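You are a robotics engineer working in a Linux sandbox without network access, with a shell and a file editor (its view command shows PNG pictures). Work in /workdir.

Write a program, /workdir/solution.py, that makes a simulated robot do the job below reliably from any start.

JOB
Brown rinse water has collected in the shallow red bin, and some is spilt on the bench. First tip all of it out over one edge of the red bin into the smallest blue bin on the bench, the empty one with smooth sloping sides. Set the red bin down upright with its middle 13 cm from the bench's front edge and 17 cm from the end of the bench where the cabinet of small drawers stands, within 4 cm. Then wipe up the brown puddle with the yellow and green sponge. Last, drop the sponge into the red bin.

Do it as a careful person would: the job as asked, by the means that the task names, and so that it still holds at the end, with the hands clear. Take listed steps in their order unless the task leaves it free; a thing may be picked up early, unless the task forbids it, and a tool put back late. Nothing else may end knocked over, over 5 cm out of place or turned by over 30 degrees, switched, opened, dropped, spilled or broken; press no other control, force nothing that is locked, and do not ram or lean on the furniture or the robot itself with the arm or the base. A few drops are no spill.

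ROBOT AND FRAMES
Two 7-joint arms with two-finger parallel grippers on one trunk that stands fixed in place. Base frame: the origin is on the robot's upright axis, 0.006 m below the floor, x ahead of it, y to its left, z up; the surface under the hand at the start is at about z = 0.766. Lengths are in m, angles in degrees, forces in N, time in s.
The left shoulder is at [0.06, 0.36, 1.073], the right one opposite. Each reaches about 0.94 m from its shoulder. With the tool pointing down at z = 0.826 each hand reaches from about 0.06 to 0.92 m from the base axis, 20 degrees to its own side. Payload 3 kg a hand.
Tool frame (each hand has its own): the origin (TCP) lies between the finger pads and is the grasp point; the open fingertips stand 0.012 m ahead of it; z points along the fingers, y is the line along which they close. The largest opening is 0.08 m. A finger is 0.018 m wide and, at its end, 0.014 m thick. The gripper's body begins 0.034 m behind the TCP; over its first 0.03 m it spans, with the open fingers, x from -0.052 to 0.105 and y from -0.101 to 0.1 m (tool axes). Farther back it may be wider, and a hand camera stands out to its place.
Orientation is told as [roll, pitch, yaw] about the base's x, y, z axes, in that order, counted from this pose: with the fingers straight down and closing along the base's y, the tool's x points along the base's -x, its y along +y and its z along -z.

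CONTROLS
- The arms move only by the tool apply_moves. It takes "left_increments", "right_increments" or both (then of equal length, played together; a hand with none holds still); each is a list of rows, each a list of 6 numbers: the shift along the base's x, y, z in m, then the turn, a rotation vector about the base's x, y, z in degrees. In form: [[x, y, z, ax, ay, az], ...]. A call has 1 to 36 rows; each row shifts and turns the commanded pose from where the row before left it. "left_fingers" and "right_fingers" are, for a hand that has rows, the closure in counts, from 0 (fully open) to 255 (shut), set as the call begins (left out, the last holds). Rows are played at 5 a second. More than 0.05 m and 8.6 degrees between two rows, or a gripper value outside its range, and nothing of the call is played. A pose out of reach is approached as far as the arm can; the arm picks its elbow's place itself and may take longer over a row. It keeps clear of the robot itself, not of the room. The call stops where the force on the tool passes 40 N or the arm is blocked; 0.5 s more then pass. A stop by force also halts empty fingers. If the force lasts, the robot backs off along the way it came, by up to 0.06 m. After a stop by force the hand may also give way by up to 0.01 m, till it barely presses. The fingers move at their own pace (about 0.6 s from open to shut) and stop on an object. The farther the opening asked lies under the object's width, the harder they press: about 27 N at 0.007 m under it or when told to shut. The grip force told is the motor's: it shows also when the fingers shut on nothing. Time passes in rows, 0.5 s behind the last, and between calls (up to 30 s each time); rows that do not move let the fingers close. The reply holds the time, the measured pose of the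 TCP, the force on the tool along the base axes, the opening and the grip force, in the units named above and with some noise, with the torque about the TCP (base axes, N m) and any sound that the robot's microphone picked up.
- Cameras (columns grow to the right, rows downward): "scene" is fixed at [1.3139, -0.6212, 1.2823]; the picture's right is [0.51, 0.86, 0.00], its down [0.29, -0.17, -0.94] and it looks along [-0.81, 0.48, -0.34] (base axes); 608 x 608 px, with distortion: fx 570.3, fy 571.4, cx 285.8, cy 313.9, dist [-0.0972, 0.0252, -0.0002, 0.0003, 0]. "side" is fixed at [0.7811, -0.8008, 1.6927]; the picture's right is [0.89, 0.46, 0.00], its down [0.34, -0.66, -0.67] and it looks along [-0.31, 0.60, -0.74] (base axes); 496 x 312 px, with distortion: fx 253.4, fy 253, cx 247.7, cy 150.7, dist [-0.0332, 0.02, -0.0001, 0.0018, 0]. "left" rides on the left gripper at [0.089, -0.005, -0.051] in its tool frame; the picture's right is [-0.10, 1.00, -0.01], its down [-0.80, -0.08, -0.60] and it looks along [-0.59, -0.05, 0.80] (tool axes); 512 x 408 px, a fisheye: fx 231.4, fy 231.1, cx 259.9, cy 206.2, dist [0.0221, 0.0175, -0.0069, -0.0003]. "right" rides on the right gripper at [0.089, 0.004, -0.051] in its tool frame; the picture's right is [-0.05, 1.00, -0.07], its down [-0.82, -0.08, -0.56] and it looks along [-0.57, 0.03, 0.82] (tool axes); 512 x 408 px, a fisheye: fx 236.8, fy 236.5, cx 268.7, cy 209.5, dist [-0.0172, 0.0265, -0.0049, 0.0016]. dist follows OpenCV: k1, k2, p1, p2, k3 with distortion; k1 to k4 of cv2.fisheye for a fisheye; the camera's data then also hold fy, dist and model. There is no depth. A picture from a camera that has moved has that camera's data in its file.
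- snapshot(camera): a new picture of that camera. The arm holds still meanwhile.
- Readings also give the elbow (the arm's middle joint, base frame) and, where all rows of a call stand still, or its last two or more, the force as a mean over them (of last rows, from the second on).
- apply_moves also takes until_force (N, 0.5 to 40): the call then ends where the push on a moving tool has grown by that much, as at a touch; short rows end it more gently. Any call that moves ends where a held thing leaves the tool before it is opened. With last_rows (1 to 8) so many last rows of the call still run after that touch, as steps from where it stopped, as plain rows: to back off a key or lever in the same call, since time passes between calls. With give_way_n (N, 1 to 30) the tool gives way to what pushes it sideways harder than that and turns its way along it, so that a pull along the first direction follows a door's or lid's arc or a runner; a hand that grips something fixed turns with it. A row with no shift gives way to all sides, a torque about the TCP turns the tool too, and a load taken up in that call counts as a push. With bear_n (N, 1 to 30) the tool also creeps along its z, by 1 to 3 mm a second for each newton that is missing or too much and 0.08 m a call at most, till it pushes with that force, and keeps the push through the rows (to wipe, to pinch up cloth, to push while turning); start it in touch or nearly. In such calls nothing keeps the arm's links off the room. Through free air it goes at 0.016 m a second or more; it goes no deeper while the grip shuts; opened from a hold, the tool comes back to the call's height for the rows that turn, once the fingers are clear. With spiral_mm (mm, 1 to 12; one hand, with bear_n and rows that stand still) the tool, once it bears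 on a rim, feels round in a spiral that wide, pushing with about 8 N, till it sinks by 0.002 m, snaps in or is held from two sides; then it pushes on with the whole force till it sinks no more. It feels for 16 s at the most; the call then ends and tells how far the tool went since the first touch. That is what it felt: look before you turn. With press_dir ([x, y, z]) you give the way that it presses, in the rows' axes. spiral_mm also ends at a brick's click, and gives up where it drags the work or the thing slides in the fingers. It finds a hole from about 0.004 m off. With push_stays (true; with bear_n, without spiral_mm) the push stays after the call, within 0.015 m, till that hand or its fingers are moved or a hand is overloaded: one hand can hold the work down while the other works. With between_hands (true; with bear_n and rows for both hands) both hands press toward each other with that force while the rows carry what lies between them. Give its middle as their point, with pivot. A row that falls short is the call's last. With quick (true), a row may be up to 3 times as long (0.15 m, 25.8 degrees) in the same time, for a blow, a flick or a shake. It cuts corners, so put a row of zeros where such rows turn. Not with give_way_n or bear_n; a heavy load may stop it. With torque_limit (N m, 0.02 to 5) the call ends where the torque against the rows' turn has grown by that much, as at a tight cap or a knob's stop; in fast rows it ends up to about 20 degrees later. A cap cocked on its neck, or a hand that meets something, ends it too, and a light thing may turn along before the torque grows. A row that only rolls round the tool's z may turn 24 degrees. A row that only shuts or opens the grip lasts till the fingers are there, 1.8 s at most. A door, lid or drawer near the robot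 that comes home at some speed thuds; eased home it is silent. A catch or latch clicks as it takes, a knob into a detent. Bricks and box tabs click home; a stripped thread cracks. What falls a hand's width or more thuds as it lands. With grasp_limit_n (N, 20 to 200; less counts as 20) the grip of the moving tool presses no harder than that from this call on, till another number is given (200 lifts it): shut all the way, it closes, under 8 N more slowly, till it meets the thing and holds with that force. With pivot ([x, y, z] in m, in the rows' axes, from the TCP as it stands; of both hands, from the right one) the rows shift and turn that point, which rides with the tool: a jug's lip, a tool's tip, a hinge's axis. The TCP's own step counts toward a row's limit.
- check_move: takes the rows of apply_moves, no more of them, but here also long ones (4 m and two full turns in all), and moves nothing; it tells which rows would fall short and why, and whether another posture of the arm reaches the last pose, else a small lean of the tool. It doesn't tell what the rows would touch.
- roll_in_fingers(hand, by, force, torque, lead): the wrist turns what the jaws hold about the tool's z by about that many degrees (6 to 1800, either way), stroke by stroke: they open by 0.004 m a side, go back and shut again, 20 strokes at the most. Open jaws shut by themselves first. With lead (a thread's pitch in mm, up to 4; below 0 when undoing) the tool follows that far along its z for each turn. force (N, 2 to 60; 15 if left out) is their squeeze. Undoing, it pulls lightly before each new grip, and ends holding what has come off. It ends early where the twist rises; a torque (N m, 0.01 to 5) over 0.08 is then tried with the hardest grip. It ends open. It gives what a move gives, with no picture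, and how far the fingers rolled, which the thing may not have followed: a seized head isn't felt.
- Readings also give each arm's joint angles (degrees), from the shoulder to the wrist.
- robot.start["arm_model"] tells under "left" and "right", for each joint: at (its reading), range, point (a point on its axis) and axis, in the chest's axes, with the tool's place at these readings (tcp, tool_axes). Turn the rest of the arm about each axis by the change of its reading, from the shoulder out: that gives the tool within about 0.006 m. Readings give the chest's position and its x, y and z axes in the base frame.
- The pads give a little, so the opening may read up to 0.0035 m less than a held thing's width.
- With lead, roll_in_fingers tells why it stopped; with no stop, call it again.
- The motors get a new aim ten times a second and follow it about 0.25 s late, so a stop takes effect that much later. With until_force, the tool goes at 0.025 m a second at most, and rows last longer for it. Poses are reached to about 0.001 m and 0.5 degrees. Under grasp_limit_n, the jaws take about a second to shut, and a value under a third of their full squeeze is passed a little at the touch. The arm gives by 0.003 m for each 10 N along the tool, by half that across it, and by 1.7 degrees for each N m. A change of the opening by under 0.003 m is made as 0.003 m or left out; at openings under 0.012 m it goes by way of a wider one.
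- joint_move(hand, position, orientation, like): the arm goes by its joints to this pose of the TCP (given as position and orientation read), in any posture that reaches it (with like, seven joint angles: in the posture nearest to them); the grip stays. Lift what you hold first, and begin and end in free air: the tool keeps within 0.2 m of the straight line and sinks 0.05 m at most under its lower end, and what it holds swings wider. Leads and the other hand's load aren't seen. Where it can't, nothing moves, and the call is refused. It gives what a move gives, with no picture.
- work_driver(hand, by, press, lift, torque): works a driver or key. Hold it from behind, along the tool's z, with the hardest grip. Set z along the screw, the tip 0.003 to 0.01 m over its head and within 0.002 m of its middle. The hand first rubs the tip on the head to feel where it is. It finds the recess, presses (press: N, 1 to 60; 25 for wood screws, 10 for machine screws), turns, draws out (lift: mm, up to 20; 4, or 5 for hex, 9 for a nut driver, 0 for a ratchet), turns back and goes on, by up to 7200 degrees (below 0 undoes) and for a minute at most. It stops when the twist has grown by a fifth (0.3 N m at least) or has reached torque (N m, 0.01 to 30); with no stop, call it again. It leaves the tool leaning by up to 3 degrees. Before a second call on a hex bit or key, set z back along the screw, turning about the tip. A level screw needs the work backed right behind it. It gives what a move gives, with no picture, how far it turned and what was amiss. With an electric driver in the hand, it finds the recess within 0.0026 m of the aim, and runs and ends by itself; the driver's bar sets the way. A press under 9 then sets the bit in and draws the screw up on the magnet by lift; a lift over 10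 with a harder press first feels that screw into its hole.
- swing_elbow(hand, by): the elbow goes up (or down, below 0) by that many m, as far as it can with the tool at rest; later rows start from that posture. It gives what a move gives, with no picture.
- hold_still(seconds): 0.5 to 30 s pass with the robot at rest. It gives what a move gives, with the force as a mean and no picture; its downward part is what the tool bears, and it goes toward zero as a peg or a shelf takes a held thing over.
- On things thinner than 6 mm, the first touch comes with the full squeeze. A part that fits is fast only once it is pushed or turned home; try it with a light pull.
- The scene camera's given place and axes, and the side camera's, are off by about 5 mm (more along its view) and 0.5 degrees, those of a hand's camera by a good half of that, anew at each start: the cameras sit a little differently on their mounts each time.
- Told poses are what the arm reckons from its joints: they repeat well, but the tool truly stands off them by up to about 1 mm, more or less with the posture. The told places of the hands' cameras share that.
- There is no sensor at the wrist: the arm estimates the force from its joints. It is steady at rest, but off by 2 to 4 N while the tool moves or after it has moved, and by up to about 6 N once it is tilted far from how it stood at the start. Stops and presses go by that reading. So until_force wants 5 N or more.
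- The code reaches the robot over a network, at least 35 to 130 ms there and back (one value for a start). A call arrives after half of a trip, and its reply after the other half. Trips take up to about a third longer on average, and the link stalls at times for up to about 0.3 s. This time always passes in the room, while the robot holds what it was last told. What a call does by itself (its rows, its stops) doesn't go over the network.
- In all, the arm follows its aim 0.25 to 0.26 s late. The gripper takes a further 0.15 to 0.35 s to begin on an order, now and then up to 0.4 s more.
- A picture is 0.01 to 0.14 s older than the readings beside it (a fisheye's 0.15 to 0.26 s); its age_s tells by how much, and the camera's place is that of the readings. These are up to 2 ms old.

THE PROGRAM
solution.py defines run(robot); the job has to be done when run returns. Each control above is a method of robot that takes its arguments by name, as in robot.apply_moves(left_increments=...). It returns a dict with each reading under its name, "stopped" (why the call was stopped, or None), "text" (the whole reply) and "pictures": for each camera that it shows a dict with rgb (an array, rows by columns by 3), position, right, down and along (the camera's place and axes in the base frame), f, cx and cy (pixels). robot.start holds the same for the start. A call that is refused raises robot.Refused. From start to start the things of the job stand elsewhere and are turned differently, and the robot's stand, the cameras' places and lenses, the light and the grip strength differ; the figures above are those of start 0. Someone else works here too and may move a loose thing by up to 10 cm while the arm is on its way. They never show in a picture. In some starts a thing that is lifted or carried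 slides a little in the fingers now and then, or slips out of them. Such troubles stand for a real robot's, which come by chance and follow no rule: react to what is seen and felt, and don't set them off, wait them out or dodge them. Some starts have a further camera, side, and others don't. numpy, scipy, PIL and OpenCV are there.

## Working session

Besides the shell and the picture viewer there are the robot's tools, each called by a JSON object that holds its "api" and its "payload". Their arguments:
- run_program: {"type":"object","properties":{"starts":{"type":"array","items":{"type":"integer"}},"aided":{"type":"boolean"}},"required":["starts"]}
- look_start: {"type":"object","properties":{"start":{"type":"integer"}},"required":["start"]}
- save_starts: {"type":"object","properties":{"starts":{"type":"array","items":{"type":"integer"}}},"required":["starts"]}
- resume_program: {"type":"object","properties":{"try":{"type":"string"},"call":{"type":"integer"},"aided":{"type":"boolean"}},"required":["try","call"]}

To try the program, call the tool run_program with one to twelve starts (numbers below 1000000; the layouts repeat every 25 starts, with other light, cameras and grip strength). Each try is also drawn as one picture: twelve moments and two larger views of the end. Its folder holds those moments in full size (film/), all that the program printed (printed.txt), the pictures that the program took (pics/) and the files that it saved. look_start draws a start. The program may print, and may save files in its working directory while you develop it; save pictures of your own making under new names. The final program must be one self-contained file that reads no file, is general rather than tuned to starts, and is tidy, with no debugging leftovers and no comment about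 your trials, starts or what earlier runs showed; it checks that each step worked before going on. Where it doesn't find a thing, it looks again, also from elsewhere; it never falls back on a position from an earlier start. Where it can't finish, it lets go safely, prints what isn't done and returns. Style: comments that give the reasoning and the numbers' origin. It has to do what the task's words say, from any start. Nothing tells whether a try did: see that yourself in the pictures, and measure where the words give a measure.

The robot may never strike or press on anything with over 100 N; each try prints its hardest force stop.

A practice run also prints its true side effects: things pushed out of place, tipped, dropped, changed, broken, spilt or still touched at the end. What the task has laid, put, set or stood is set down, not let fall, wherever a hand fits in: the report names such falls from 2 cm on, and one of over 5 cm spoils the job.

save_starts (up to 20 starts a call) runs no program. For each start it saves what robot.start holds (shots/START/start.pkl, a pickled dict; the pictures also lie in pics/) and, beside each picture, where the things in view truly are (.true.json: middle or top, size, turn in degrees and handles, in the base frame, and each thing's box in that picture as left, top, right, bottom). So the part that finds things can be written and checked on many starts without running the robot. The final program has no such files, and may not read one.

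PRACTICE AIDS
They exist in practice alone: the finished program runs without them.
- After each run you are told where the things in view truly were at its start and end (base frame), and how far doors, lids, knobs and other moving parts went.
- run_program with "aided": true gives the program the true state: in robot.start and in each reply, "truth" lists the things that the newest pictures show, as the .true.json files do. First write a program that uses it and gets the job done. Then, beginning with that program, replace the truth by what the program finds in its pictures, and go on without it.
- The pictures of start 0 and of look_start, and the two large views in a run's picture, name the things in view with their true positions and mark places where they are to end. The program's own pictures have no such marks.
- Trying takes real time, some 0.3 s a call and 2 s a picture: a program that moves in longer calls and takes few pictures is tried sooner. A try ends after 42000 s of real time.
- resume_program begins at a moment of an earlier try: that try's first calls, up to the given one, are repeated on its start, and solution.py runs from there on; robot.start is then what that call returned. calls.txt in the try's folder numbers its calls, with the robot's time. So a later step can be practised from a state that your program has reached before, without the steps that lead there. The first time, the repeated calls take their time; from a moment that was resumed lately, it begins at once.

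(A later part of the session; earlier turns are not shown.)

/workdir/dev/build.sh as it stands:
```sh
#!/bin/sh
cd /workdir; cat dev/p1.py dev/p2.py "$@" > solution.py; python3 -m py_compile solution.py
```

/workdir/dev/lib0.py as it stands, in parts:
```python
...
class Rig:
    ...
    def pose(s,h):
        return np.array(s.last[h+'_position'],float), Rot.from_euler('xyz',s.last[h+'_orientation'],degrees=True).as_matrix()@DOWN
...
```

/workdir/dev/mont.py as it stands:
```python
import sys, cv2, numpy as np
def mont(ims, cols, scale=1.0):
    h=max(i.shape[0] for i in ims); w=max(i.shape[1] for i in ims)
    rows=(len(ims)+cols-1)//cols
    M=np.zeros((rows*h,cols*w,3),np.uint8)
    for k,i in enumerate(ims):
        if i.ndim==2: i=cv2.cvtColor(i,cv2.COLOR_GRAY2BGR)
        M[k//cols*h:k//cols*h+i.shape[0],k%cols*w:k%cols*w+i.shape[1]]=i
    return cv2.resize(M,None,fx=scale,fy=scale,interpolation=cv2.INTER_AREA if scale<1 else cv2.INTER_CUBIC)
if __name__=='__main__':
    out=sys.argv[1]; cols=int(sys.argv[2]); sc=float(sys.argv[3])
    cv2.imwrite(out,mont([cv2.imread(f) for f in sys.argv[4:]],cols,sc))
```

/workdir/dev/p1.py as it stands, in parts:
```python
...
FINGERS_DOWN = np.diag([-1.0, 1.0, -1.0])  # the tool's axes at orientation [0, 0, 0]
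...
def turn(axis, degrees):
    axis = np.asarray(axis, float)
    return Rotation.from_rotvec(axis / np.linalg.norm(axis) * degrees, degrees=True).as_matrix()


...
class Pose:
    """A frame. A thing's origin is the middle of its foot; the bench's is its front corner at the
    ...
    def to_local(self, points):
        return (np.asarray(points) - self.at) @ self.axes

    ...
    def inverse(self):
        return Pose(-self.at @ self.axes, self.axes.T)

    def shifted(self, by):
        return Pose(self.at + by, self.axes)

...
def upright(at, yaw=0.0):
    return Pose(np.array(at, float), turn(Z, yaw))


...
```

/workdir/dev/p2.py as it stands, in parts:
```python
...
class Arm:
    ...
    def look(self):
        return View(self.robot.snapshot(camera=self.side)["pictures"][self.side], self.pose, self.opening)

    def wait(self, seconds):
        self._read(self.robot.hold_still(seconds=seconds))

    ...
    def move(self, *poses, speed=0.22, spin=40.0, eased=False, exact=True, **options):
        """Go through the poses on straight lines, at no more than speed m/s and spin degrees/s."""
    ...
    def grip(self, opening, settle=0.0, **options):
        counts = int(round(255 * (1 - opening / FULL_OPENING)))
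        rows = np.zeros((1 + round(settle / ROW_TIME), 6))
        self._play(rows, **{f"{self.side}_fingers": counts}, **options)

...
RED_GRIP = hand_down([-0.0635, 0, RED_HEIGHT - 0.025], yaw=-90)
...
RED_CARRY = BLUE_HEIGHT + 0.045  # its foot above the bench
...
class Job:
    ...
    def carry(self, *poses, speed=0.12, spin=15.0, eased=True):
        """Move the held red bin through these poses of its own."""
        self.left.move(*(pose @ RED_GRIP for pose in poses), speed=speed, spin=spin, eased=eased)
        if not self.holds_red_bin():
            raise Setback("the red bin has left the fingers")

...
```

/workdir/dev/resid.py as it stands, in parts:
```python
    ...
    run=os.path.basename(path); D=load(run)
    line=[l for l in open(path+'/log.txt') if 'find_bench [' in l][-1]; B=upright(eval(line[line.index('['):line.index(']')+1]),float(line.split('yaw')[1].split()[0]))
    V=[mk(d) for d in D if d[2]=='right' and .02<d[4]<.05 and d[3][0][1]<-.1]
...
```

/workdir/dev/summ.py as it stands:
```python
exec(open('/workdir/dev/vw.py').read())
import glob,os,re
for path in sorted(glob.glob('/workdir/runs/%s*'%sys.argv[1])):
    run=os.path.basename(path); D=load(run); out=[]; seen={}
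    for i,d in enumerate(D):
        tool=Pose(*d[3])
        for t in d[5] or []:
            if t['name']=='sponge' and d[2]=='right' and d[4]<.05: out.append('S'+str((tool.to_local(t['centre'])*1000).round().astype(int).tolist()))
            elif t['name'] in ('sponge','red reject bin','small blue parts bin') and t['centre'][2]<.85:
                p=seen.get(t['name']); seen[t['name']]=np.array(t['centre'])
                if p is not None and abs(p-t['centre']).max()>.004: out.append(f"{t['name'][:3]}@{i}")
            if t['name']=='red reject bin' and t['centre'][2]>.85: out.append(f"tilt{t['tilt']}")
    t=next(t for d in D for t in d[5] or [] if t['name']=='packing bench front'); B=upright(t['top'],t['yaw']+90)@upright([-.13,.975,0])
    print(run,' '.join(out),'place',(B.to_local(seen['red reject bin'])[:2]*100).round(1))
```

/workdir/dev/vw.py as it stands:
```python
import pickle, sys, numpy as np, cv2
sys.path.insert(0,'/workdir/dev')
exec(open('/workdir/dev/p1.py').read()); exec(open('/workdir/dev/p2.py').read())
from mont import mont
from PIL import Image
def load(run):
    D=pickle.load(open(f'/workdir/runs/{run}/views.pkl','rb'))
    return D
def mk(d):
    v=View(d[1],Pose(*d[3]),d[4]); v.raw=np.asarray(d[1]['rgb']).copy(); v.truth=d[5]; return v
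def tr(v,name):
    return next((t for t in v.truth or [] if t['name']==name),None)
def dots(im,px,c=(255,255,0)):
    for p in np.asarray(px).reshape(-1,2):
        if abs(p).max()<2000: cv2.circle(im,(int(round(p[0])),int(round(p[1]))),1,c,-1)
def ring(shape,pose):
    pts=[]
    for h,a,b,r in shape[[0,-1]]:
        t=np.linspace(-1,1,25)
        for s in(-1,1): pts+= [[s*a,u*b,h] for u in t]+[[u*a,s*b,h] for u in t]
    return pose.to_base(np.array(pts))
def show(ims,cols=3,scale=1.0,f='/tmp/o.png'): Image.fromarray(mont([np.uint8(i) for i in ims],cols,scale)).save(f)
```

View /tmp/o.png

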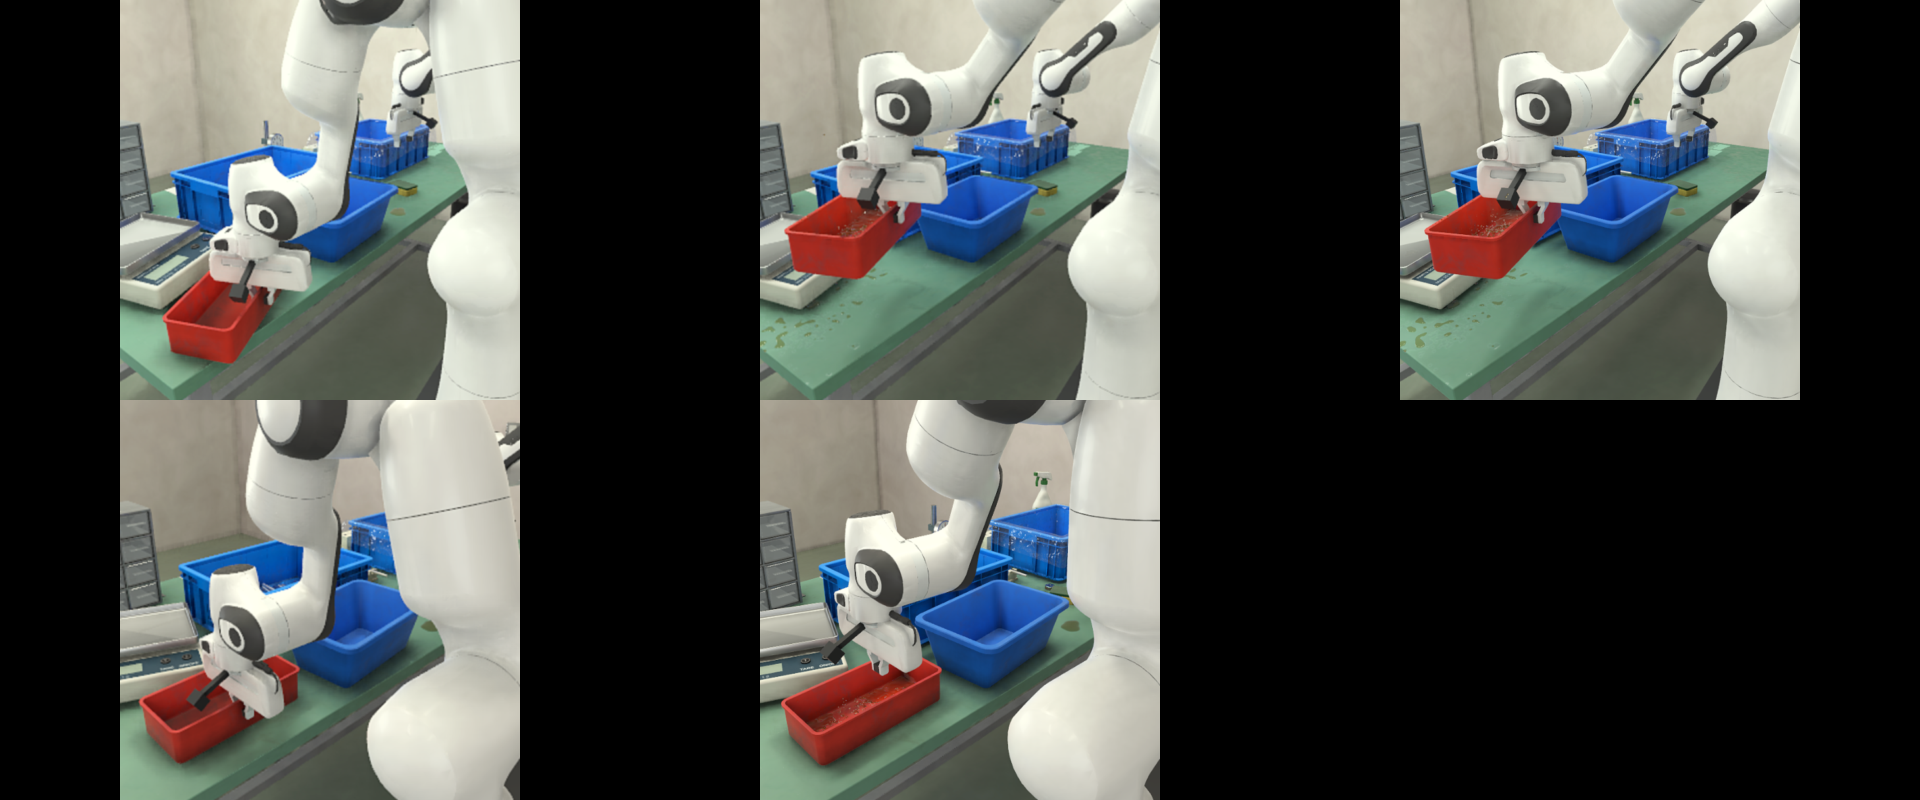

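```bash
cd /workdir && cat > dev/inhand.py <<'EOF'
exec(open('/workdir/dev/vw.py').read())
import glob,os,re
for path in sorted(sum((glob.glob('/workdir/runs/%s*'%a) for a in sys.argv[1:]),[])):
    if not os.path.exists(path+'/log.txt'): continue
    out=[];tool=None;w=1;g=0;slow=None
    for l in open(path+'/log.txt'):
        m=re.search(r' l (\[[^\]]*\]) (\[[^\]]*\]) F .* w (\S+) g (\S+)',l)
        if m:
            tool=Pose(np.array(eval(m[1])),Rotation.from_euler('xyz',eval(m[2]),degrees=True).as_matrix()@FINGERS_DOWN); w=float(m[3]); g=max(g,float(m[4]))
        m=re.search(r'TRUE red reject bin (\[[^\]]*\]) (\S+) (\S+)',l)
        if m and w<.006:
            exp=(tool@RED_GRIP.inverse())
            out.append(((exp.to_local(eval(m[1]))-[0,0,.0375])*1000).round(0).tolist()+[m[3]])
        if 'STOP' in l and 'changed by as much' not in l: out.append(l.split()[0]+':'+l[l.index('STOP'):][:70])
    print(os.path.basename(path),'grip',g,out)
EOF
python3 dev/inhand.py 008 009 010 011 012; python3 dev/summ.py 010
```

```text
008_start1 grip 22.4 [[-0.0, -1.0, -4.0, '1'], [-0.0, -1.0, -4.0, '0'], [-0.0, -1.0, -4.0, '0'], [-1.0, -1.0, -4.0, '0'], [-0.0, -1.0, -4.0, '1'], [-1.0, -1.0, -4.0, '0'], [-1.0, -1.0, -4.0, '0'], [0.0, -1.0, -4.0, '0']]
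008_start4 grip 33.5 [[-0.0, -1.0, 3.0, '1'], [-1.0, -1.0, 2.0, '1'], [-1.0, -1.0, 2.0, '0'], [0.0, -1.0, 3.0, '0'], [-0.0, -2.0, 3.0, '0'], [-1.0, -2.0, 2.0, '0'], [0.0, -1.0, 2.0, '0'], [-0.0, -2.0, 3.0, '0'], [-0.0, 2.0, 3.0, '1'], [-1.0, 1.0, 2.0, '0'], [-1.0, 0.0, 3.0, '0'], [0.0, 1.0, 2.0, '0'], [-0.0, 2.0, 3.0, '0'], [-1.0, 1.0, 3.0, '1'], [1.0, 1.0, 2.0, '0'], [-1.0, 0.0, 2.0, '0'], [0.0, 0.0, 4.0, '0'], [-0.0, 0.0, 4.0, '0'], [-0.0, 1.0, 4.0, '0'], [-1.0, 0.0, 4.0, '0'], [0.0, 1.0, 3.0, '0'], [-0.0, 0.0, 4.0, '0'], [-0.0, 1.0, 4.0, '0'], [0.0, -0.0, 3.0, '1'], [-0.0, -1.0, 4.0, '0'], [-0.0, -1.0, 5.0, '0'], [-0.0, -0.0, 5.0, '0'], [-1.0, -1.0, 5.0, '0'], [-1.0, -1.0, 5.0, '0'], [-1.0, -0.0, 5.0, '0'], [-1.0, -2.0, 5.0, '0'], [0.0, -1.0, 5.0, '0']]
009_start1 grip 22.4 [[-1.0, 0.0, -4.0, '0'], [-1.0, 0.0, -4.0, '0']]
009_start10 grip 38.4 [[0.0, 0.0, 0.0, '0'], [0.0, 0.0, 1.0, '0'], '111:STOP stopped in row 1 (right hand): the held thing left the tool; the ']
009_start4 grip 33.5 [[-0.0, 1.0, 3.0, '0'], [0.0, 1.0, 3.0, '0']]
010_start50 grip 35.1 [[0.0, 2.0, -2.0, '0'], [1.0, 1.0, -2.0, '0']]
010_start52 grip 30.3 [[-0.0, 0.0, -7.0, '0'], [0.0, 0.0, -6.0, '0']]
010_start53 grip 30.2 [[-1.0, 1.0, -10.0, '0'], [1.0, 0.0, -10.0, '0']]
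010_start54 grip 32.4 [[0.0, 1.0, 1.0, '0'], [-1.0, 1.0, 0.0, '0']]
010_start55 grip 44.2 [[1.0, 1.0, 5.0, '1'], [1.0, 0.0, 6.0, '0']]
010_start56 grip 34.5 [[-0.0, 0.0, -0.0, '0'], [-0.0, 1.0, -1.0, '0']]
010_start57 grip 33.9 [[0.0, 2.0, 1.0, '0'], [-0.0, 2.0, 1.0, '1'], '37:STOP stopped in row 1 (right hand): the held thing left the tool; the ']
010_start58 grip 27.2 [[0.0, -1.0, -3.0, '0'], [0.0, -1.0, -3.0, '0'], '38:STOP stopped in row 1 (right hand): the held thing left the tool; the ']
010_start59 grip 28.6 [[0.0, -0.0, -5.0, '1'], [-0.0, -1.0, -5.0, '0'], '37:STOP stopped in row 1 (right hand): the held thing left the tool; the ']
010_start60 grip 42.5 [[-0.0, 0.0, -2.0, '0'], [0.0, -0.0, -2.0, '0'], '37:STOP stopped in row 1 (right hand): the held thing left the tool; the ']
010_start61 grip 36.1 [[-0.0, 2.0, 2.0, '0'], [0.0, 2.0, 1.0, '0']]
010_start62 grip 39.2 [[-0.0, -1.0, -3.0, '0'], [0.0, 0.0, -3.0, '0']]
011_start52 grip 30.0 [[-0.0, 1.0, -0.0, '0']]
011_start53 grip 30.2 [[0.0, -1.0, 1.0, '0']]
011_start55 grip 44.4 [[1.0, -0.0, 1.0, '1']]
011_start59 grip 28.2 [[-0.0, 0.0, -1.0, '1']]
011_start81 grip 35.3 [[-1.0, 1.0, -1.0, '0']]
011_start86 grip 45.2 [[-0.0, 1.0, -1.0, '1']]
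012_start111 grip 43.5 []
012_start78 grip 40.3 ['95:STOP stopped in row 5 (right hand): the held thing left the tool; the ']
012_start79 grip 21.5 []
012_start84 grip 43.9 []
012_start85 grip 23.8 ['23:STOP stopped in row 10 (left hand): the held thing left the tool; the ']
010_start50 tilt0 tilt0 red@8 S[0, 0, 15] S[0, 0, 15] spo@15 place [ 12.7 -16.9]
010_start52 tilt0 tilt0 red@8 S[0, 0, 20] S[-1, 0, 21] spo@15 place [ 13.3 -16.7]
010_start53 tilt0 tilt0 red@9 S[0, 0, 24] S[-1, 0, 24] S[-1, 0, 24] S[-1, -1, 24] spo@18 place [ 12.7 -16.8]
010_start54 tilt0 tilt0 red@8 S[0, 0, 15] S[0, 0, 15] spo@15 place [ 13.9 -17.1]
010_start55 tilt1 tilt0 red@8 S[0, 0, 6] S[-1, 0, 6] spo@15 place [ 14.1 -17.3]
010_start56 tilt0 tilt0 red@9 S[-1, 0, 13] S[-1, 0, 14] spo@16 place [ 12.5 -16.8]
010_start57 tilt0 tilt1 red@8 S[0, 0, 12] S[0, 0, 12] spo@15 place [ 13.2 -17. ]
010_start58 tilt0 tilt0 red@8 S[0, 1, 19] S[0, 0, 19] spo@15 place [ 12.9 -17.3]
010_start59 tilt1 tilt0 red@8 S[0, 1, 19] S[1, 1, 19] spo@15 place [ 13.9 -17. ]
010_start60 tilt0 tilt0 red@8 S[2, 0, 15] S[2, 0, 16] spo@15 place [ 13.4 -17.3]
010_start61 tilt0 tilt0 red@9 S[1, -1, 13] S[1, 0, 13] spo@16 place [ 12.6 -17. ]
010_start62 tilt0 tilt0 red@8 S[0, 1, 15] S[0, 0, 15] spo@15 place [ 13.3 -17. ]
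```

```bash
cd /workdir && cat > dev/exp2.py <<'EOF'

def _real_run(robot):
    job = Job(robot); L = job.left
    def state(tag):
        L.look()
        t = next(t for t in robot.truth if t['name'] == 'red reject bin')
        exp = L.pose @ RED_GRIP.inverse()
        print(tag, round(L.pose.at[2], 3), ((exp.to_local(t['centre']) - [0, 0, .0375]) * 1000).round(0), t.get('yaw'), t.get('tilt'), round(exp.yaw, 1), L.opening, L.squeeze)
    state('before')
    top = L.pose.shifted(Z * RED_CARRY)
    for k in range(1, 8):
        L.move(L.pose.shifted(Z * 0.025), speed=0.06)
        took = robot.took
        state(f'{k} ({took:.0f}s)')
        if took > 8:
            for j in range(3): state('  then')
            break
EOF
sh dev/build.sh dev/dbg.py dev/exp2.py
```

```text
(no output)
```

{"api": "resume_program", "payload": {"try": "runs/012_start84", "call": 22, "aided": true}}

```text
start 84: the program ran to its end; ended at 41 s after 14 calls; force stops 0; side effects: spilled 10 ml or g; reject bin is still touched; sponge was laid on the spill, not wiped over it; something was spilt; picture: runs/013_start84/film.png
truly, at the start (base frame, m): red reject bin middle [0.563, 0.344, 0.804], turned 110.0 degrees; small blue parts bin middle [0.581, -0.071, 0.832], turned -90.0 degrees; packing bench front top [0.563, -0.428, 0.767], turned -93.0 degrees; sponge middle [0.594, -0.538, 0.783]
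truly, at the end (base frame, m): red reject bin middle [0.559, 0.343, 0.922], turned 110.0 degrees; small blue parts bin middle [0.581, -0.071, 0.832], turned -90.0 degrees; packing bench front top [0.563, -0.428, 0.767], turned -93.0 degrees; sponge middle [0.594, -0.538, 0.783]; ring gauge middle [0.694, -0.404, 0.774], turned -92.0 degrees; no-go ring gauge middle [0.722, -0.455, 0.774], turned -100.0 degrees; tare key middle [0.77, 0.264, 0.831], slid to -0.0 (shut 0.0, open 0.002); scale power key middle [0.78, 0.219, 0.831], slid to -0.0 (shut 0.0, open 0.002); parts scale middle [0.859, 0.335, 0.812], turned -77.0 degrees; steel shaft middle [0.868, -0.257, 0.785], turned -10.0 degrees; steel shaft middle [0.894, -0.278, 0.785], turned -9.0 degrees; steel shaft middle [0.937, -0.449, 0.799], turned 6.0 degrees; steel shaft middle [0.899, -0.238, 0.785], turned -3.0 degrees; nylon shaft rest middle [0.942, -0.494, 0.786], turned -84.0 degrees
truly, parts that move: tare key slides from 0 (shut) to 2 (open) mm: -0 at the start, -0 to -0 on the way, -0 at the end; scale power key slides from 0 (shut) to 2 (open) mm: -0 at the start, -0 to -0 on the way, -0 at the end
before 0.817 [-0.  0. -0.] 110.0 0 19.7 0.0029 44.1
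1 (2s) 0.841 [-0. -1.  0.] 110.0 1 19.8 0.0029 44.1
2 (1s) 0.866 [-1. -0.  0.] 110.0 1 19.8 0.0029 44.1
3 (2s) 0.891 [ 0. -0.  1.] 110.0 1 19.8 0.0029 43.9
4 (1s) 0.915 [-1. -0.  0.] 110.0 1 19.8 0.0029 43.8
5 (24s) 0.94 [ 1. -0. -4.] 110.0 3 19.8 0.0041 47.8
  then 0.94 [ 1.  0. -5.] 110.0 3 19.8 0.0041 47.8
  then 0.94 [ 1. -0. -5.] 110.0 3 19.8 0.0041 47.8
  then 0.94 [ 1. -0. -5.] 110.0 3 19.8 0.0041 47.8
```

```bash
cd /workdir && python3 -c "
exec(open('dev/vw.py').read())
D=load('013_start84')
show([d[1]['rgb'] for d in D[4:8]],2,1.4)
"; cat runs/013_start84/log.txt | cut -c1-200 | tail -14; cat runs/013_start84/calls.txt | tail -8
```

```text
7  snap left view 3
      TRUE red reject bin [0.559, 0.343, 0.879] 110.0 1
8 t=38.9 (1)  l [0.4987, 0.3219, 0.9154] [-0.2, 0.1, -70.2] F [-0.8, 0.5, -2.7] w 0.0029 g 43.8 q [5, -3, 0, 148, 0, 35, -65]  
9  snap left view 4
      TRUE red reject bin [0.558, 0.343, 0.903] 110.0 1
10 t=40.2 (24)  l [0.4985, 0.3217, 0.9399] [-0.3, 0.1, -70.2] F [-1.3, 2.3, 3.7] w 0.0041 g 47.8 q [5, -6, 0, 147, 0, 39, -65]  
11  snap left view 5
      TRUE red reject bin [0.559, 0.343, 0.923] 110.0 3
12  snap left view 6
      TRUE red reject bin [0.559, 0.344, 0.922] 110.0 3
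13  snap left view 7
      TRUE red reject bin [0.559, 0.343, 0.922] 110.0 3
14  snap left view 8
real 105
29 37.7 s snapshot
30 38.9 s apply_moves
31 39.0 s snapshot
32 40.2 s apply_moves
33 40.3 s snapshot
34 40.6 s snapshot
35 40.7 s snapshot
36 40.8 s snapshot
```

View /tmp/o.png

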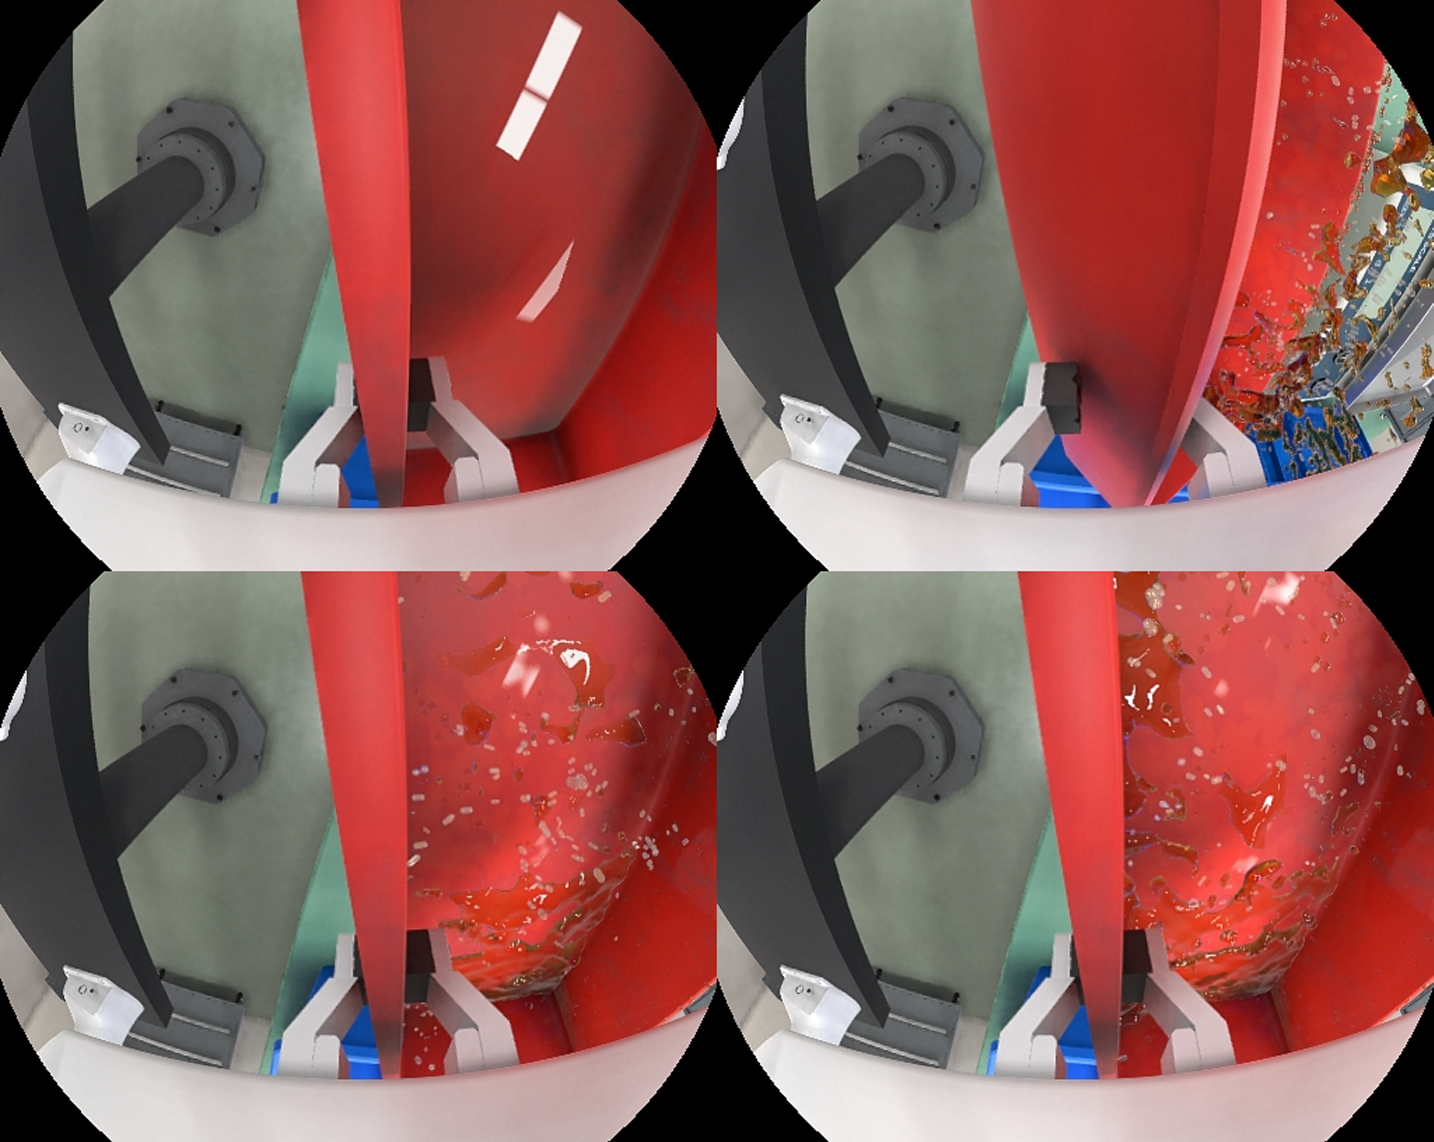

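```bash
cd /workdir && cat > dev/exp3.py <<'EOF'

def _real_run(robot):
    job = Job(robot); L = job.left
    def state(tag):
        L.look()
        t = next(t for t in robot.truth if t['name'] == 'red reject bin')
        exp = L.pose @ RED_GRIP.inverse()
        print(tag, round(L.pose.at[2], 3), ((exp.to_local(t['centre']) - [0, 0, .0375]) * 1000).round(0), t.get('yaw'), t.get('tilt'), L.opening, L.squeeze)
    if LIMIT: L.grip(0.0, grasp_limit_n=LIMIT)
    b = L.pose @ RED_GRIP.inverse(); b = upright(b.at, b.yaw)
    if LEAN:
        e = upright([-0.0614, 0, 0])
        b = (b @ e @ Pose(np.zeros(3), turn(Y, -LEAN)) @ e.inverse()).shifted(Z * 0.003)
        job.carry(b, spin=15.0)
    try: job.carry(b.shifted(Z * RED_CARRY), speed=0.08)
    except Setback as e: print(e)
    L.wait(0.5)
    state('top')
EOF
printf 'LIMIT=20\nLEAN=0\n' > /tmp/v.py; sh dev/build.sh dev/dbg.py dev/exp3.py /tmp/v.py
```

```text
(no output)
```

{"api": "resume_program", "payload": {"try": "runs/012_start84", "call": 22, "aided": true}}

```text
start 84: the program ran to its end; ended at 38 s after 4 calls; force stops 0; side effects: sponge was laid on the spill, not wiped over it; picture: runs/014_start84/film.png
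truly, at the start (base frame, m): red reject bin middle [0.563, 0.344, 0.804], turned 110.0 degrees; small blue parts bin middle [0.581, -0.071, 0.832], turned -90.0 degrees; packing bench front top [0.563, -0.428, 0.767], turned -93.0 degrees; sponge middle [0.594, -0.538, 0.783]
truly, at the end (base frame, m): red reject bin middle [0.555, 0.342, 0.804], turned 110.0 degrees; small blue parts bin middle [0.581, -0.071, 0.832], turned -90.0 degrees; packing bench front top [0.563, -0.428, 0.767], turned -93.0 degrees; sponge middle [0.594, -0.538, 0.783]; ring gauge middle [0.694, -0.404, 0.774], turned -92.0 degrees; no-go ring gauge middle [0.722, -0.455, 0.774], turned -100.0 degrees; tare key middle [0.77, 0.264, 0.831], slid to -0.0 (shut 0.0, open 0.002); scale power key middle [0.78, 0.219, 0.831], slid to -0.0 (shut 0.0, open 0.002); parts scale middle [0.859, 0.335, 0.812], turned -77.0 degrees; steel shaft middle [0.868, -0.257, 0.785], turned -10.0 degrees; steel shaft middle [0.894, -0.278, 0.785], turned -9.0 degrees; steel shaft middle [0.937, -0.449, 0.799], turned 6.0 degrees; steel shaft middle [0.899, -0.238, 0.785], turned -3.0 degrees; nylon shaft rest middle [0.942, -0.494, 0.786], turned -84.0 degrees
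truly, parts that move: tare key slides from 0 (shut) to 2 (open) mm: -0 at the start, -0 to -0 on the way, -0 at the end; scale power key slides from 0 (shut) to 2 (open) mm: -0 at the start, -0 to -0 on the way, -0 at the end
the left hand stopped in row 8 (left hand): the held thing left the tool; the commanded pose is now the measured one
top 0.883 [ -3.   0. -66.] 110.0 0 0.0 34.3
```

```bash
cd /workdir && printf 'LIMIT=0\nLEAN=20\n' > /tmp/v.py; sh dev/build.sh dev/dbg.py dev/exp3.py /tmp/v.py
```

```text
(no output)
```

{"api": "resume_program", "payload": {"try": "runs/012_start84", "call": 22, "aided": true}}

```text
start 84: the program ran to its end; ended at 42 s after 4 calls; force stops 0; side effects: reject bin is still touched; sponge was laid on the spill, not wiped over it; picture: runs/015_start84/film.png
truly, at the start (base frame, m): red reject bin middle [0.563, 0.344, 0.804], turned 110.0 degrees; small blue parts bin middle [0.581, -0.071, 0.832], turned -90.0 degrees; packing bench front top [0.563, -0.428, 0.767], turned -93.0 degrees; sponge middle [0.594, -0.538, 0.783]
truly, at the end (base frame, m): red reject bin middle [0.544, 0.336, 1.003], turned 110.0 degrees; small blue parts bin middle [0.581, -0.071, 0.832], turned -90.0 degrees; packing bench front top [0.563, -0.428, 0.767], turned -93.0 degrees; sponge middle [0.594, -0.538, 0.783]; ring gauge middle [0.694, -0.404, 0.774], turned -92.0 degrees; no-go ring gauge middle [0.722, -0.455, 0.774], turned -100.0 degrees; tare key middle [0.77, 0.264, 0.831], slid to -0.0 (shut 0.0, open 0.002); scale power key middle [0.78, 0.219, 0.831], slid to -0.0 (shut 0.0, open 0.002); steel shaft middle [0.868, -0.257, 0.785], turned -10.0 degrees; parts scale middle [0.859,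 0.335, 0.812], turned -77.0 degrees; steel shaft middle [0.894, -0.278, 0.785], turned -9.0 degrees; steel shaft middle [0.937, -0.449, 0.799], turned 6.0 degrees; steel shaft middle [0.899, -0.238, 0.785], turned -3.0 degrees; nylon shaft rest middle [0.942, -0.494, 0.786], turned -84.0 degrees
truly, parts that move: tare key slides from 0 (shut) to 2 (open) mm: -0 at the start, -0 to -0 on the way, -0 at the end; scale power key slides from 0 (shut) to 2 (open) mm: -0 at the start, -0 to -0 on the way, -0 at the end
top 0.991 [ 0. -0.  2.] 110.0 20 0.0029 44.3
```

```bash
cd /workdir && grep -n "grasp_limit" runs/0{08_start1,09_start1,10_start50,11_start52,12_start84}/solution.py | cut -c1-200; for r in 014 015; do cut -c1-220 runs/${r}_start84/log.txt; done; grep -n -B3 -A3 "left the tool" runs/012_start78/log.txt | cut -c1-250
```

```text
runs/008_start1/solution.py:676:        self.left.grip(0.0, grasp_limit_n=60)  # above their full squeeze; a limit makes them shut slowly
runs/009_start1/solution.py:682:        self.left.grip(0.0, grasp_limit_n=60)  # above their full squeeze; a limit makes them shut slowly
runs/010_start50/solution.py:703:        self.left.grip(0.0, grasp_limit_n=60)  # above their full squeeze; a limit makes them shut slowly
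runs/011_start52/solution.py:778:        self.left.grip(0.0, grasp_limit_n=60)  # above their full squeeze; a limit makes them shut slowly
runs/012_start84/solution.py:780:        self.left.grip(0.0, grasp_limit_n=60)  # above their full squeeze; a limit makes them shut slowly
1 t=35.1 (2)  l [0.4994, 0.3215, 0.8166] [0.1, -0.1, -70.3] F [-0.8, -0.1, 3.2] w 0.0029 g 22.0 q [5, 13, 0, 148, 0, 18, -65]  
2 t=37.0 (61)  l [0.4985, 0.3219, 0.8829] [-0.2, -0.3, -70.3] F [-0.8, 1.0, -0.1] w 0.0031 g 0.1 q [5, 2, 0, 149, 1, 29, -66] STOP stopped in row 8 (left hand): the held thing left the tool; the commanded pose is now the
3 t=38.2 (131)  l [0.4985, 0.322, 0.8826] [-0.2, -0.3, -70.3] F [-0.9, 0.7, -0.1] w 0.0 g 34.3 q [5, 2, 0, 149, 1, 29, -66]  
4  snap left view 0
      TRUE red reject bin [0.555, 0.342, 0.804] 110.0 0
      TRUE small blue parts bin [0.581, -0.071, 0.832] -90.0 0
      TRUE sponge [0.594, -0.538, 0.783] None None
real 206
1 t=36.6 (3)  l [0.4825, 0.3168, 0.8149] [19.8, -0.2, -70.0] F [-0.3, 0.8, 0.1] w 0.0029 g 44.3 q [52, 20, -46, 159, -23, -11, -37]  
2 t=40.8 (5)  l [0.4842, 0.3146, 0.9911] [20.0, 0.1, -70.2] F [-0.1, 1.0, -2.4] w 0.0029 g 44.4 q [146, 28, -133, 159, 22, 25, -76]  
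3 t=41.9 (1)  l [0.4843, 0.3146, 0.9914] [20.0, 0.1, -70.2] F [-0.1, 0.8, -2.4] w 0.0029 g 44.3 q [146, 28, -133, 159, 22, 25, -76]  
4  snap left view 0
      TRUE red reject bin [0.544, 0.336, 1.003] 110.0 20
      TRUE small blue parts bin [0.581, -0.071, 0.832] -90.0 0
      TRUE sponge [0.594, -0.538, 0.783] None None
real 10
123-92 t=150.4 (4) wipe>takeS r [0.5234, -0.488, 0.7844] [0.2, 0.0, 98.5] F [0.0, 1.0, -1.0] w 0.08 g 0.1 q [-8, 23, -6, 140, 7, 18, -119]  
124-93 t=152.8 (6) wipe>takeS r [0.5238, -0.4881, 0.785] [0.1, 0.0, 98.5] F [1.0, 0.4, 2.2] w 0.0368 g 7.6 q [-8, 23, -6, 140, 7, 18, -119]  
125-94 t=154.3 (4) wipe>takeS r [0.5231, -0.4885, 0.8141] [0.2, 0.0, 98.4] F [0.4, -1.0, -0.5] w 0.0373 g 6.8 q [-8, 18, -7, 140, 6, 22, -118]  
126:95 t=155.8 (5) wipe>look_at_puddle>look_for_brown r [0.5223, -0.4697, 0.9766] [0.1, 0.1, 98.4] F [-0.2, -0.9, -1.4] w 0.0368 g 6.7 q [-6, -5, -7, 139, -1, 46, -111] STOP stopped in row 5 (right hand): the held thing left the tool; the commanded p
127-96 t=158.0 (7) wipe>look_at_puddle>look_for_brown r [0.5155, -0.2484, 0.9764] [0.1, -0.1, 95.4] F [-0.3, 0.9, 0.5] w 0.0368 g 6.7 q [6, -6, 7, 140, 1, 45, -82]  
128-97 wipe>look_at_puddle>look_for_brown snap right view 21
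129-      TRUE sponge [0.515, -0.248, 0.96] None None
```

View /workdir/runs/015_start84/film.png

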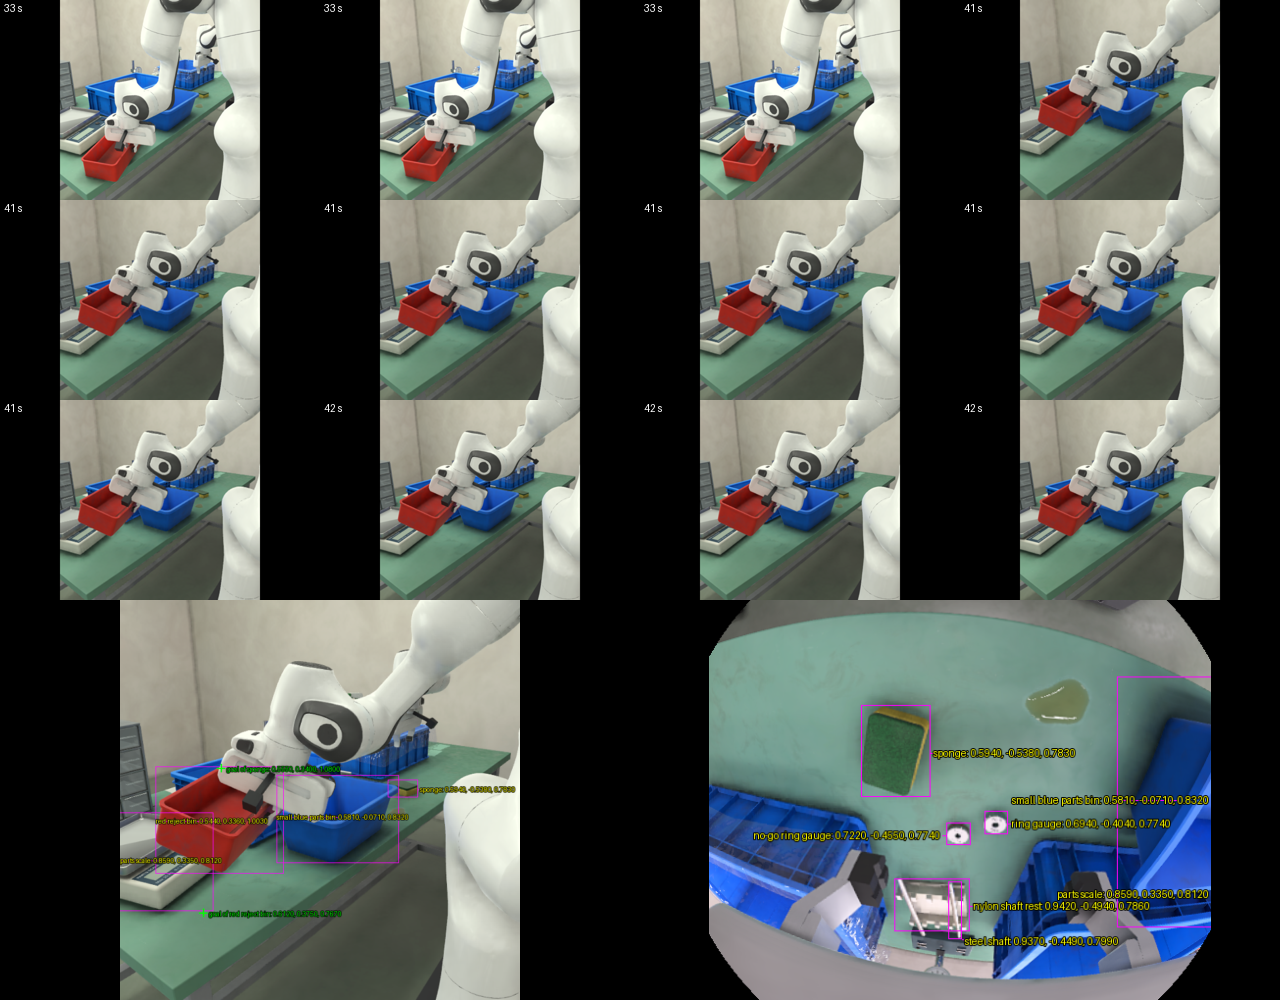

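```bash
cd /workdir && grep -n " take l" runs/012_start111/log.txt | head -3 | cut -c1-200; cat > dev/exp4.py <<'EOF'

def _real_run(robot):
    job = Job(robot); L = job.left
    def state(tag):
        L.look()
        t = next(t for t in robot.truth if t['name'] == 'red reject bin')
        exp = L.pose @ RED_GRIP.inverse()
        print(tag, round(L.pose.at[2], 3), ((exp.to_local(t['centre']) - [0, 0, .0375]) * 1000).round(0), t.get('yaw'), t.get('tilt'), L.opening, L.squeeze)
    b = L.pose @ RED_GRIP.inverse(); b = upright(b.at, b.yaw)
    b = b.shifted(Z * RED_CARRY); job.carry(b, speed=0.08)
    b = b.shifted(X * 0.06)
    e = upright([-0.0614, 0, 0])
    b = (b @ e @ Pose(np.zeros(3), turn(Y, -LEAN)) @ e.inverse())
    job.carry(b, spin=15.0)
    state('top')
    L.grip(0.013)
    print(L.opening)
    L.grip(0.0)
    state('after')
EOF
printf 'LEAN=0.01\n' > /tmp/v.py; sh dev/build.sh dev/dbg.py dev/exp4.py /tmp/v.py
```

```text
27:16 t=27.6 (2) take l [0.5461, 0.4197, 0.8026] [0.1, 0.0, -90.5] F [-0.1, 0.9, -0.1] w 0.0301 g 0.0 q [-8, 21, 1, 139, -1, 20, -97]  
33:22 t=34.0 (1) take l [0.5421, 0.4197, 0.8026] [0.1, -0.1, -90.6] F [-2.0, -0.6, 0.4] w 0.0031 g 42.9 q [-8, 20, 1, 139, -1, 20, -97]  
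34:23 t=38.1 (5) take l [0.5459, 0.4199, 0.9767] [-0.1, -0.5, -90.6] F [-1.1, 0.5, -2.7] w 0.0031 g 42.8 q [-9, -2, 2, 137, 1, 46, -98]  
```

{"api": "resume_program", "payload": {"try": "runs/012_start111", "call": 22, "aided": true}}

```text
start 111: the program ran to its end; ended at 42 s after 6 calls; force stops 0; side effects: spilled 32 ml or g; reject bin was dropped, not set down; sponge was laid on the spill, not wiped over it; something was spilt; picture: runs/016_start111/film.png
truly, at the start (base frame, m): red reject bin middle [0.607, 0.42, 0.789], turned -91.0 degrees; small blue parts bin middle [0.614, 0.006, 0.817], turned 95.0 degrees; packing bench front top [0.633, -0.399, 0.752], turned -89.0 degrees; sponge middle [0.708, -0.51, 0.768]; tare key middle [0.777, 0.305, 0.816], slid to -0.0 (shut 0.0, open 0.002); scale power key middle [0.78, 0.26, 0.816], slid to -0.0 (shut 0.0, open 0.002)
truly, at the end (base frame, m): red reject bin middle [0.638, 0.426, 0.789], turned -103.0 degrees; small blue parts bin middle [0.614, 0.006, 0.817], turned 95.0 degrees; packing bench front top [0.633, -0.399, 0.752], turned -89.0 degrees; sponge middle [0.708, -0.51, 0.768]; tare key middle [0.777, 0.305, 0.816], slid to -0.0 (shut 0.0, open 0.002); scale power key middle [0.78, 0.26, 0.816], slid to -0.0 (shut 0.0, open 0.002); ring gauge middle [0.783, -0.388, 0.759], turned -40.0 degrees; parts scale middle [0.877, 0.36, 0.797], turned -87.0 degrees; no-go ring gauge middle [0.86, -0.456, 0.759], turned -43.0 degrees
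truly, parts that move: tare key slides from 0 (shut) to 2 (open) mm: -0 at the start, -0 to -0 on the way, -0 at the end; scale power key slides from 0 (shut) to 2 (open) mm: -0 at the start, -0 to -0 on the way, -0 at the end
top 0.977 [-0.  1. -1.] -91.0 1 0.0031 42.8
0.013
after 0.977 [ -27.    7. -176.] -103.0 0 0.0 33.5
```

```bash
cd /workdir && printf 'LEAN=20\n' > /tmp/v.py; sh dev/build.sh dev/dbg.py dev/exp4.py /tmp/v.py
```

```text
(no output)
```

{"api": "resume_program", "payload": {"try": "runs/012_start111", "call": 22, "aided": true}}

```text
start 111: the program ran to its end; ended at 43 s after 6 calls; force stops 0; side effects: spilled 11 ml or g; reject bin was dropped, not set down; sponge was laid on the spill, not wiped over it; something was spilt; picture: runs/017_start111/film.png
truly, at the start (base frame, m): red reject bin middle [0.607, 0.42, 0.789], turned -91.0 degrees; small blue parts bin middle [0.614, 0.006, 0.817], turned 95.0 degrees; packing bench front top [0.633, -0.399, 0.752], turned -89.0 degrees; sponge middle [0.708, -0.51, 0.768]; tare key middle [0.777, 0.305, 0.816], slid to -0.0 (shut 0.0, open 0.002); scale power key middle [0.78, 0.26, 0.816], slid to -0.0 (shut 0.0, open 0.002)
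truly, at the end (base frame, m): red reject bin middle [0.639, 0.427, 0.789], turned -87.0 degrees; small blue parts bin middle [0.614, 0.006, 0.817], turned 95.0 degrees; packing bench front top [0.633, -0.399, 0.752], turned -89.0 degrees; sponge middle [0.708, -0.51, 0.768]; tare key middle [0.777, 0.305, 0.816], slid to -0.0 (shut 0.0, open 0.002); scale power key middle [0.78, 0.26, 0.816], slid to -0.0 (shut 0.0, open 0.002); ring gauge middle [0.783, -0.388, 0.759], turned -40.0 degrees; parts scale middle [0.877, 0.36, 0.797], turned -87.0 degrees; no-go ring gauge middle [0.86, -0.456, 0.759], turned -43.0 degrees
truly, parts that move: tare key slides from 0 (shut) to 2 (open) mm: -0 at the start, -0 to -0 on the way, -0 at the end; scale power key slides from 0 (shut) to 2 (open) mm: -0 at the start, -0 to -0 on the way, -0 at the end
top 0.974 [-1.  2. -1.] -91.0 19 0.0031 42.8
0.013
after 0.974 [ -76.    8. -180.] -87.0 0 0.0 33.5
```

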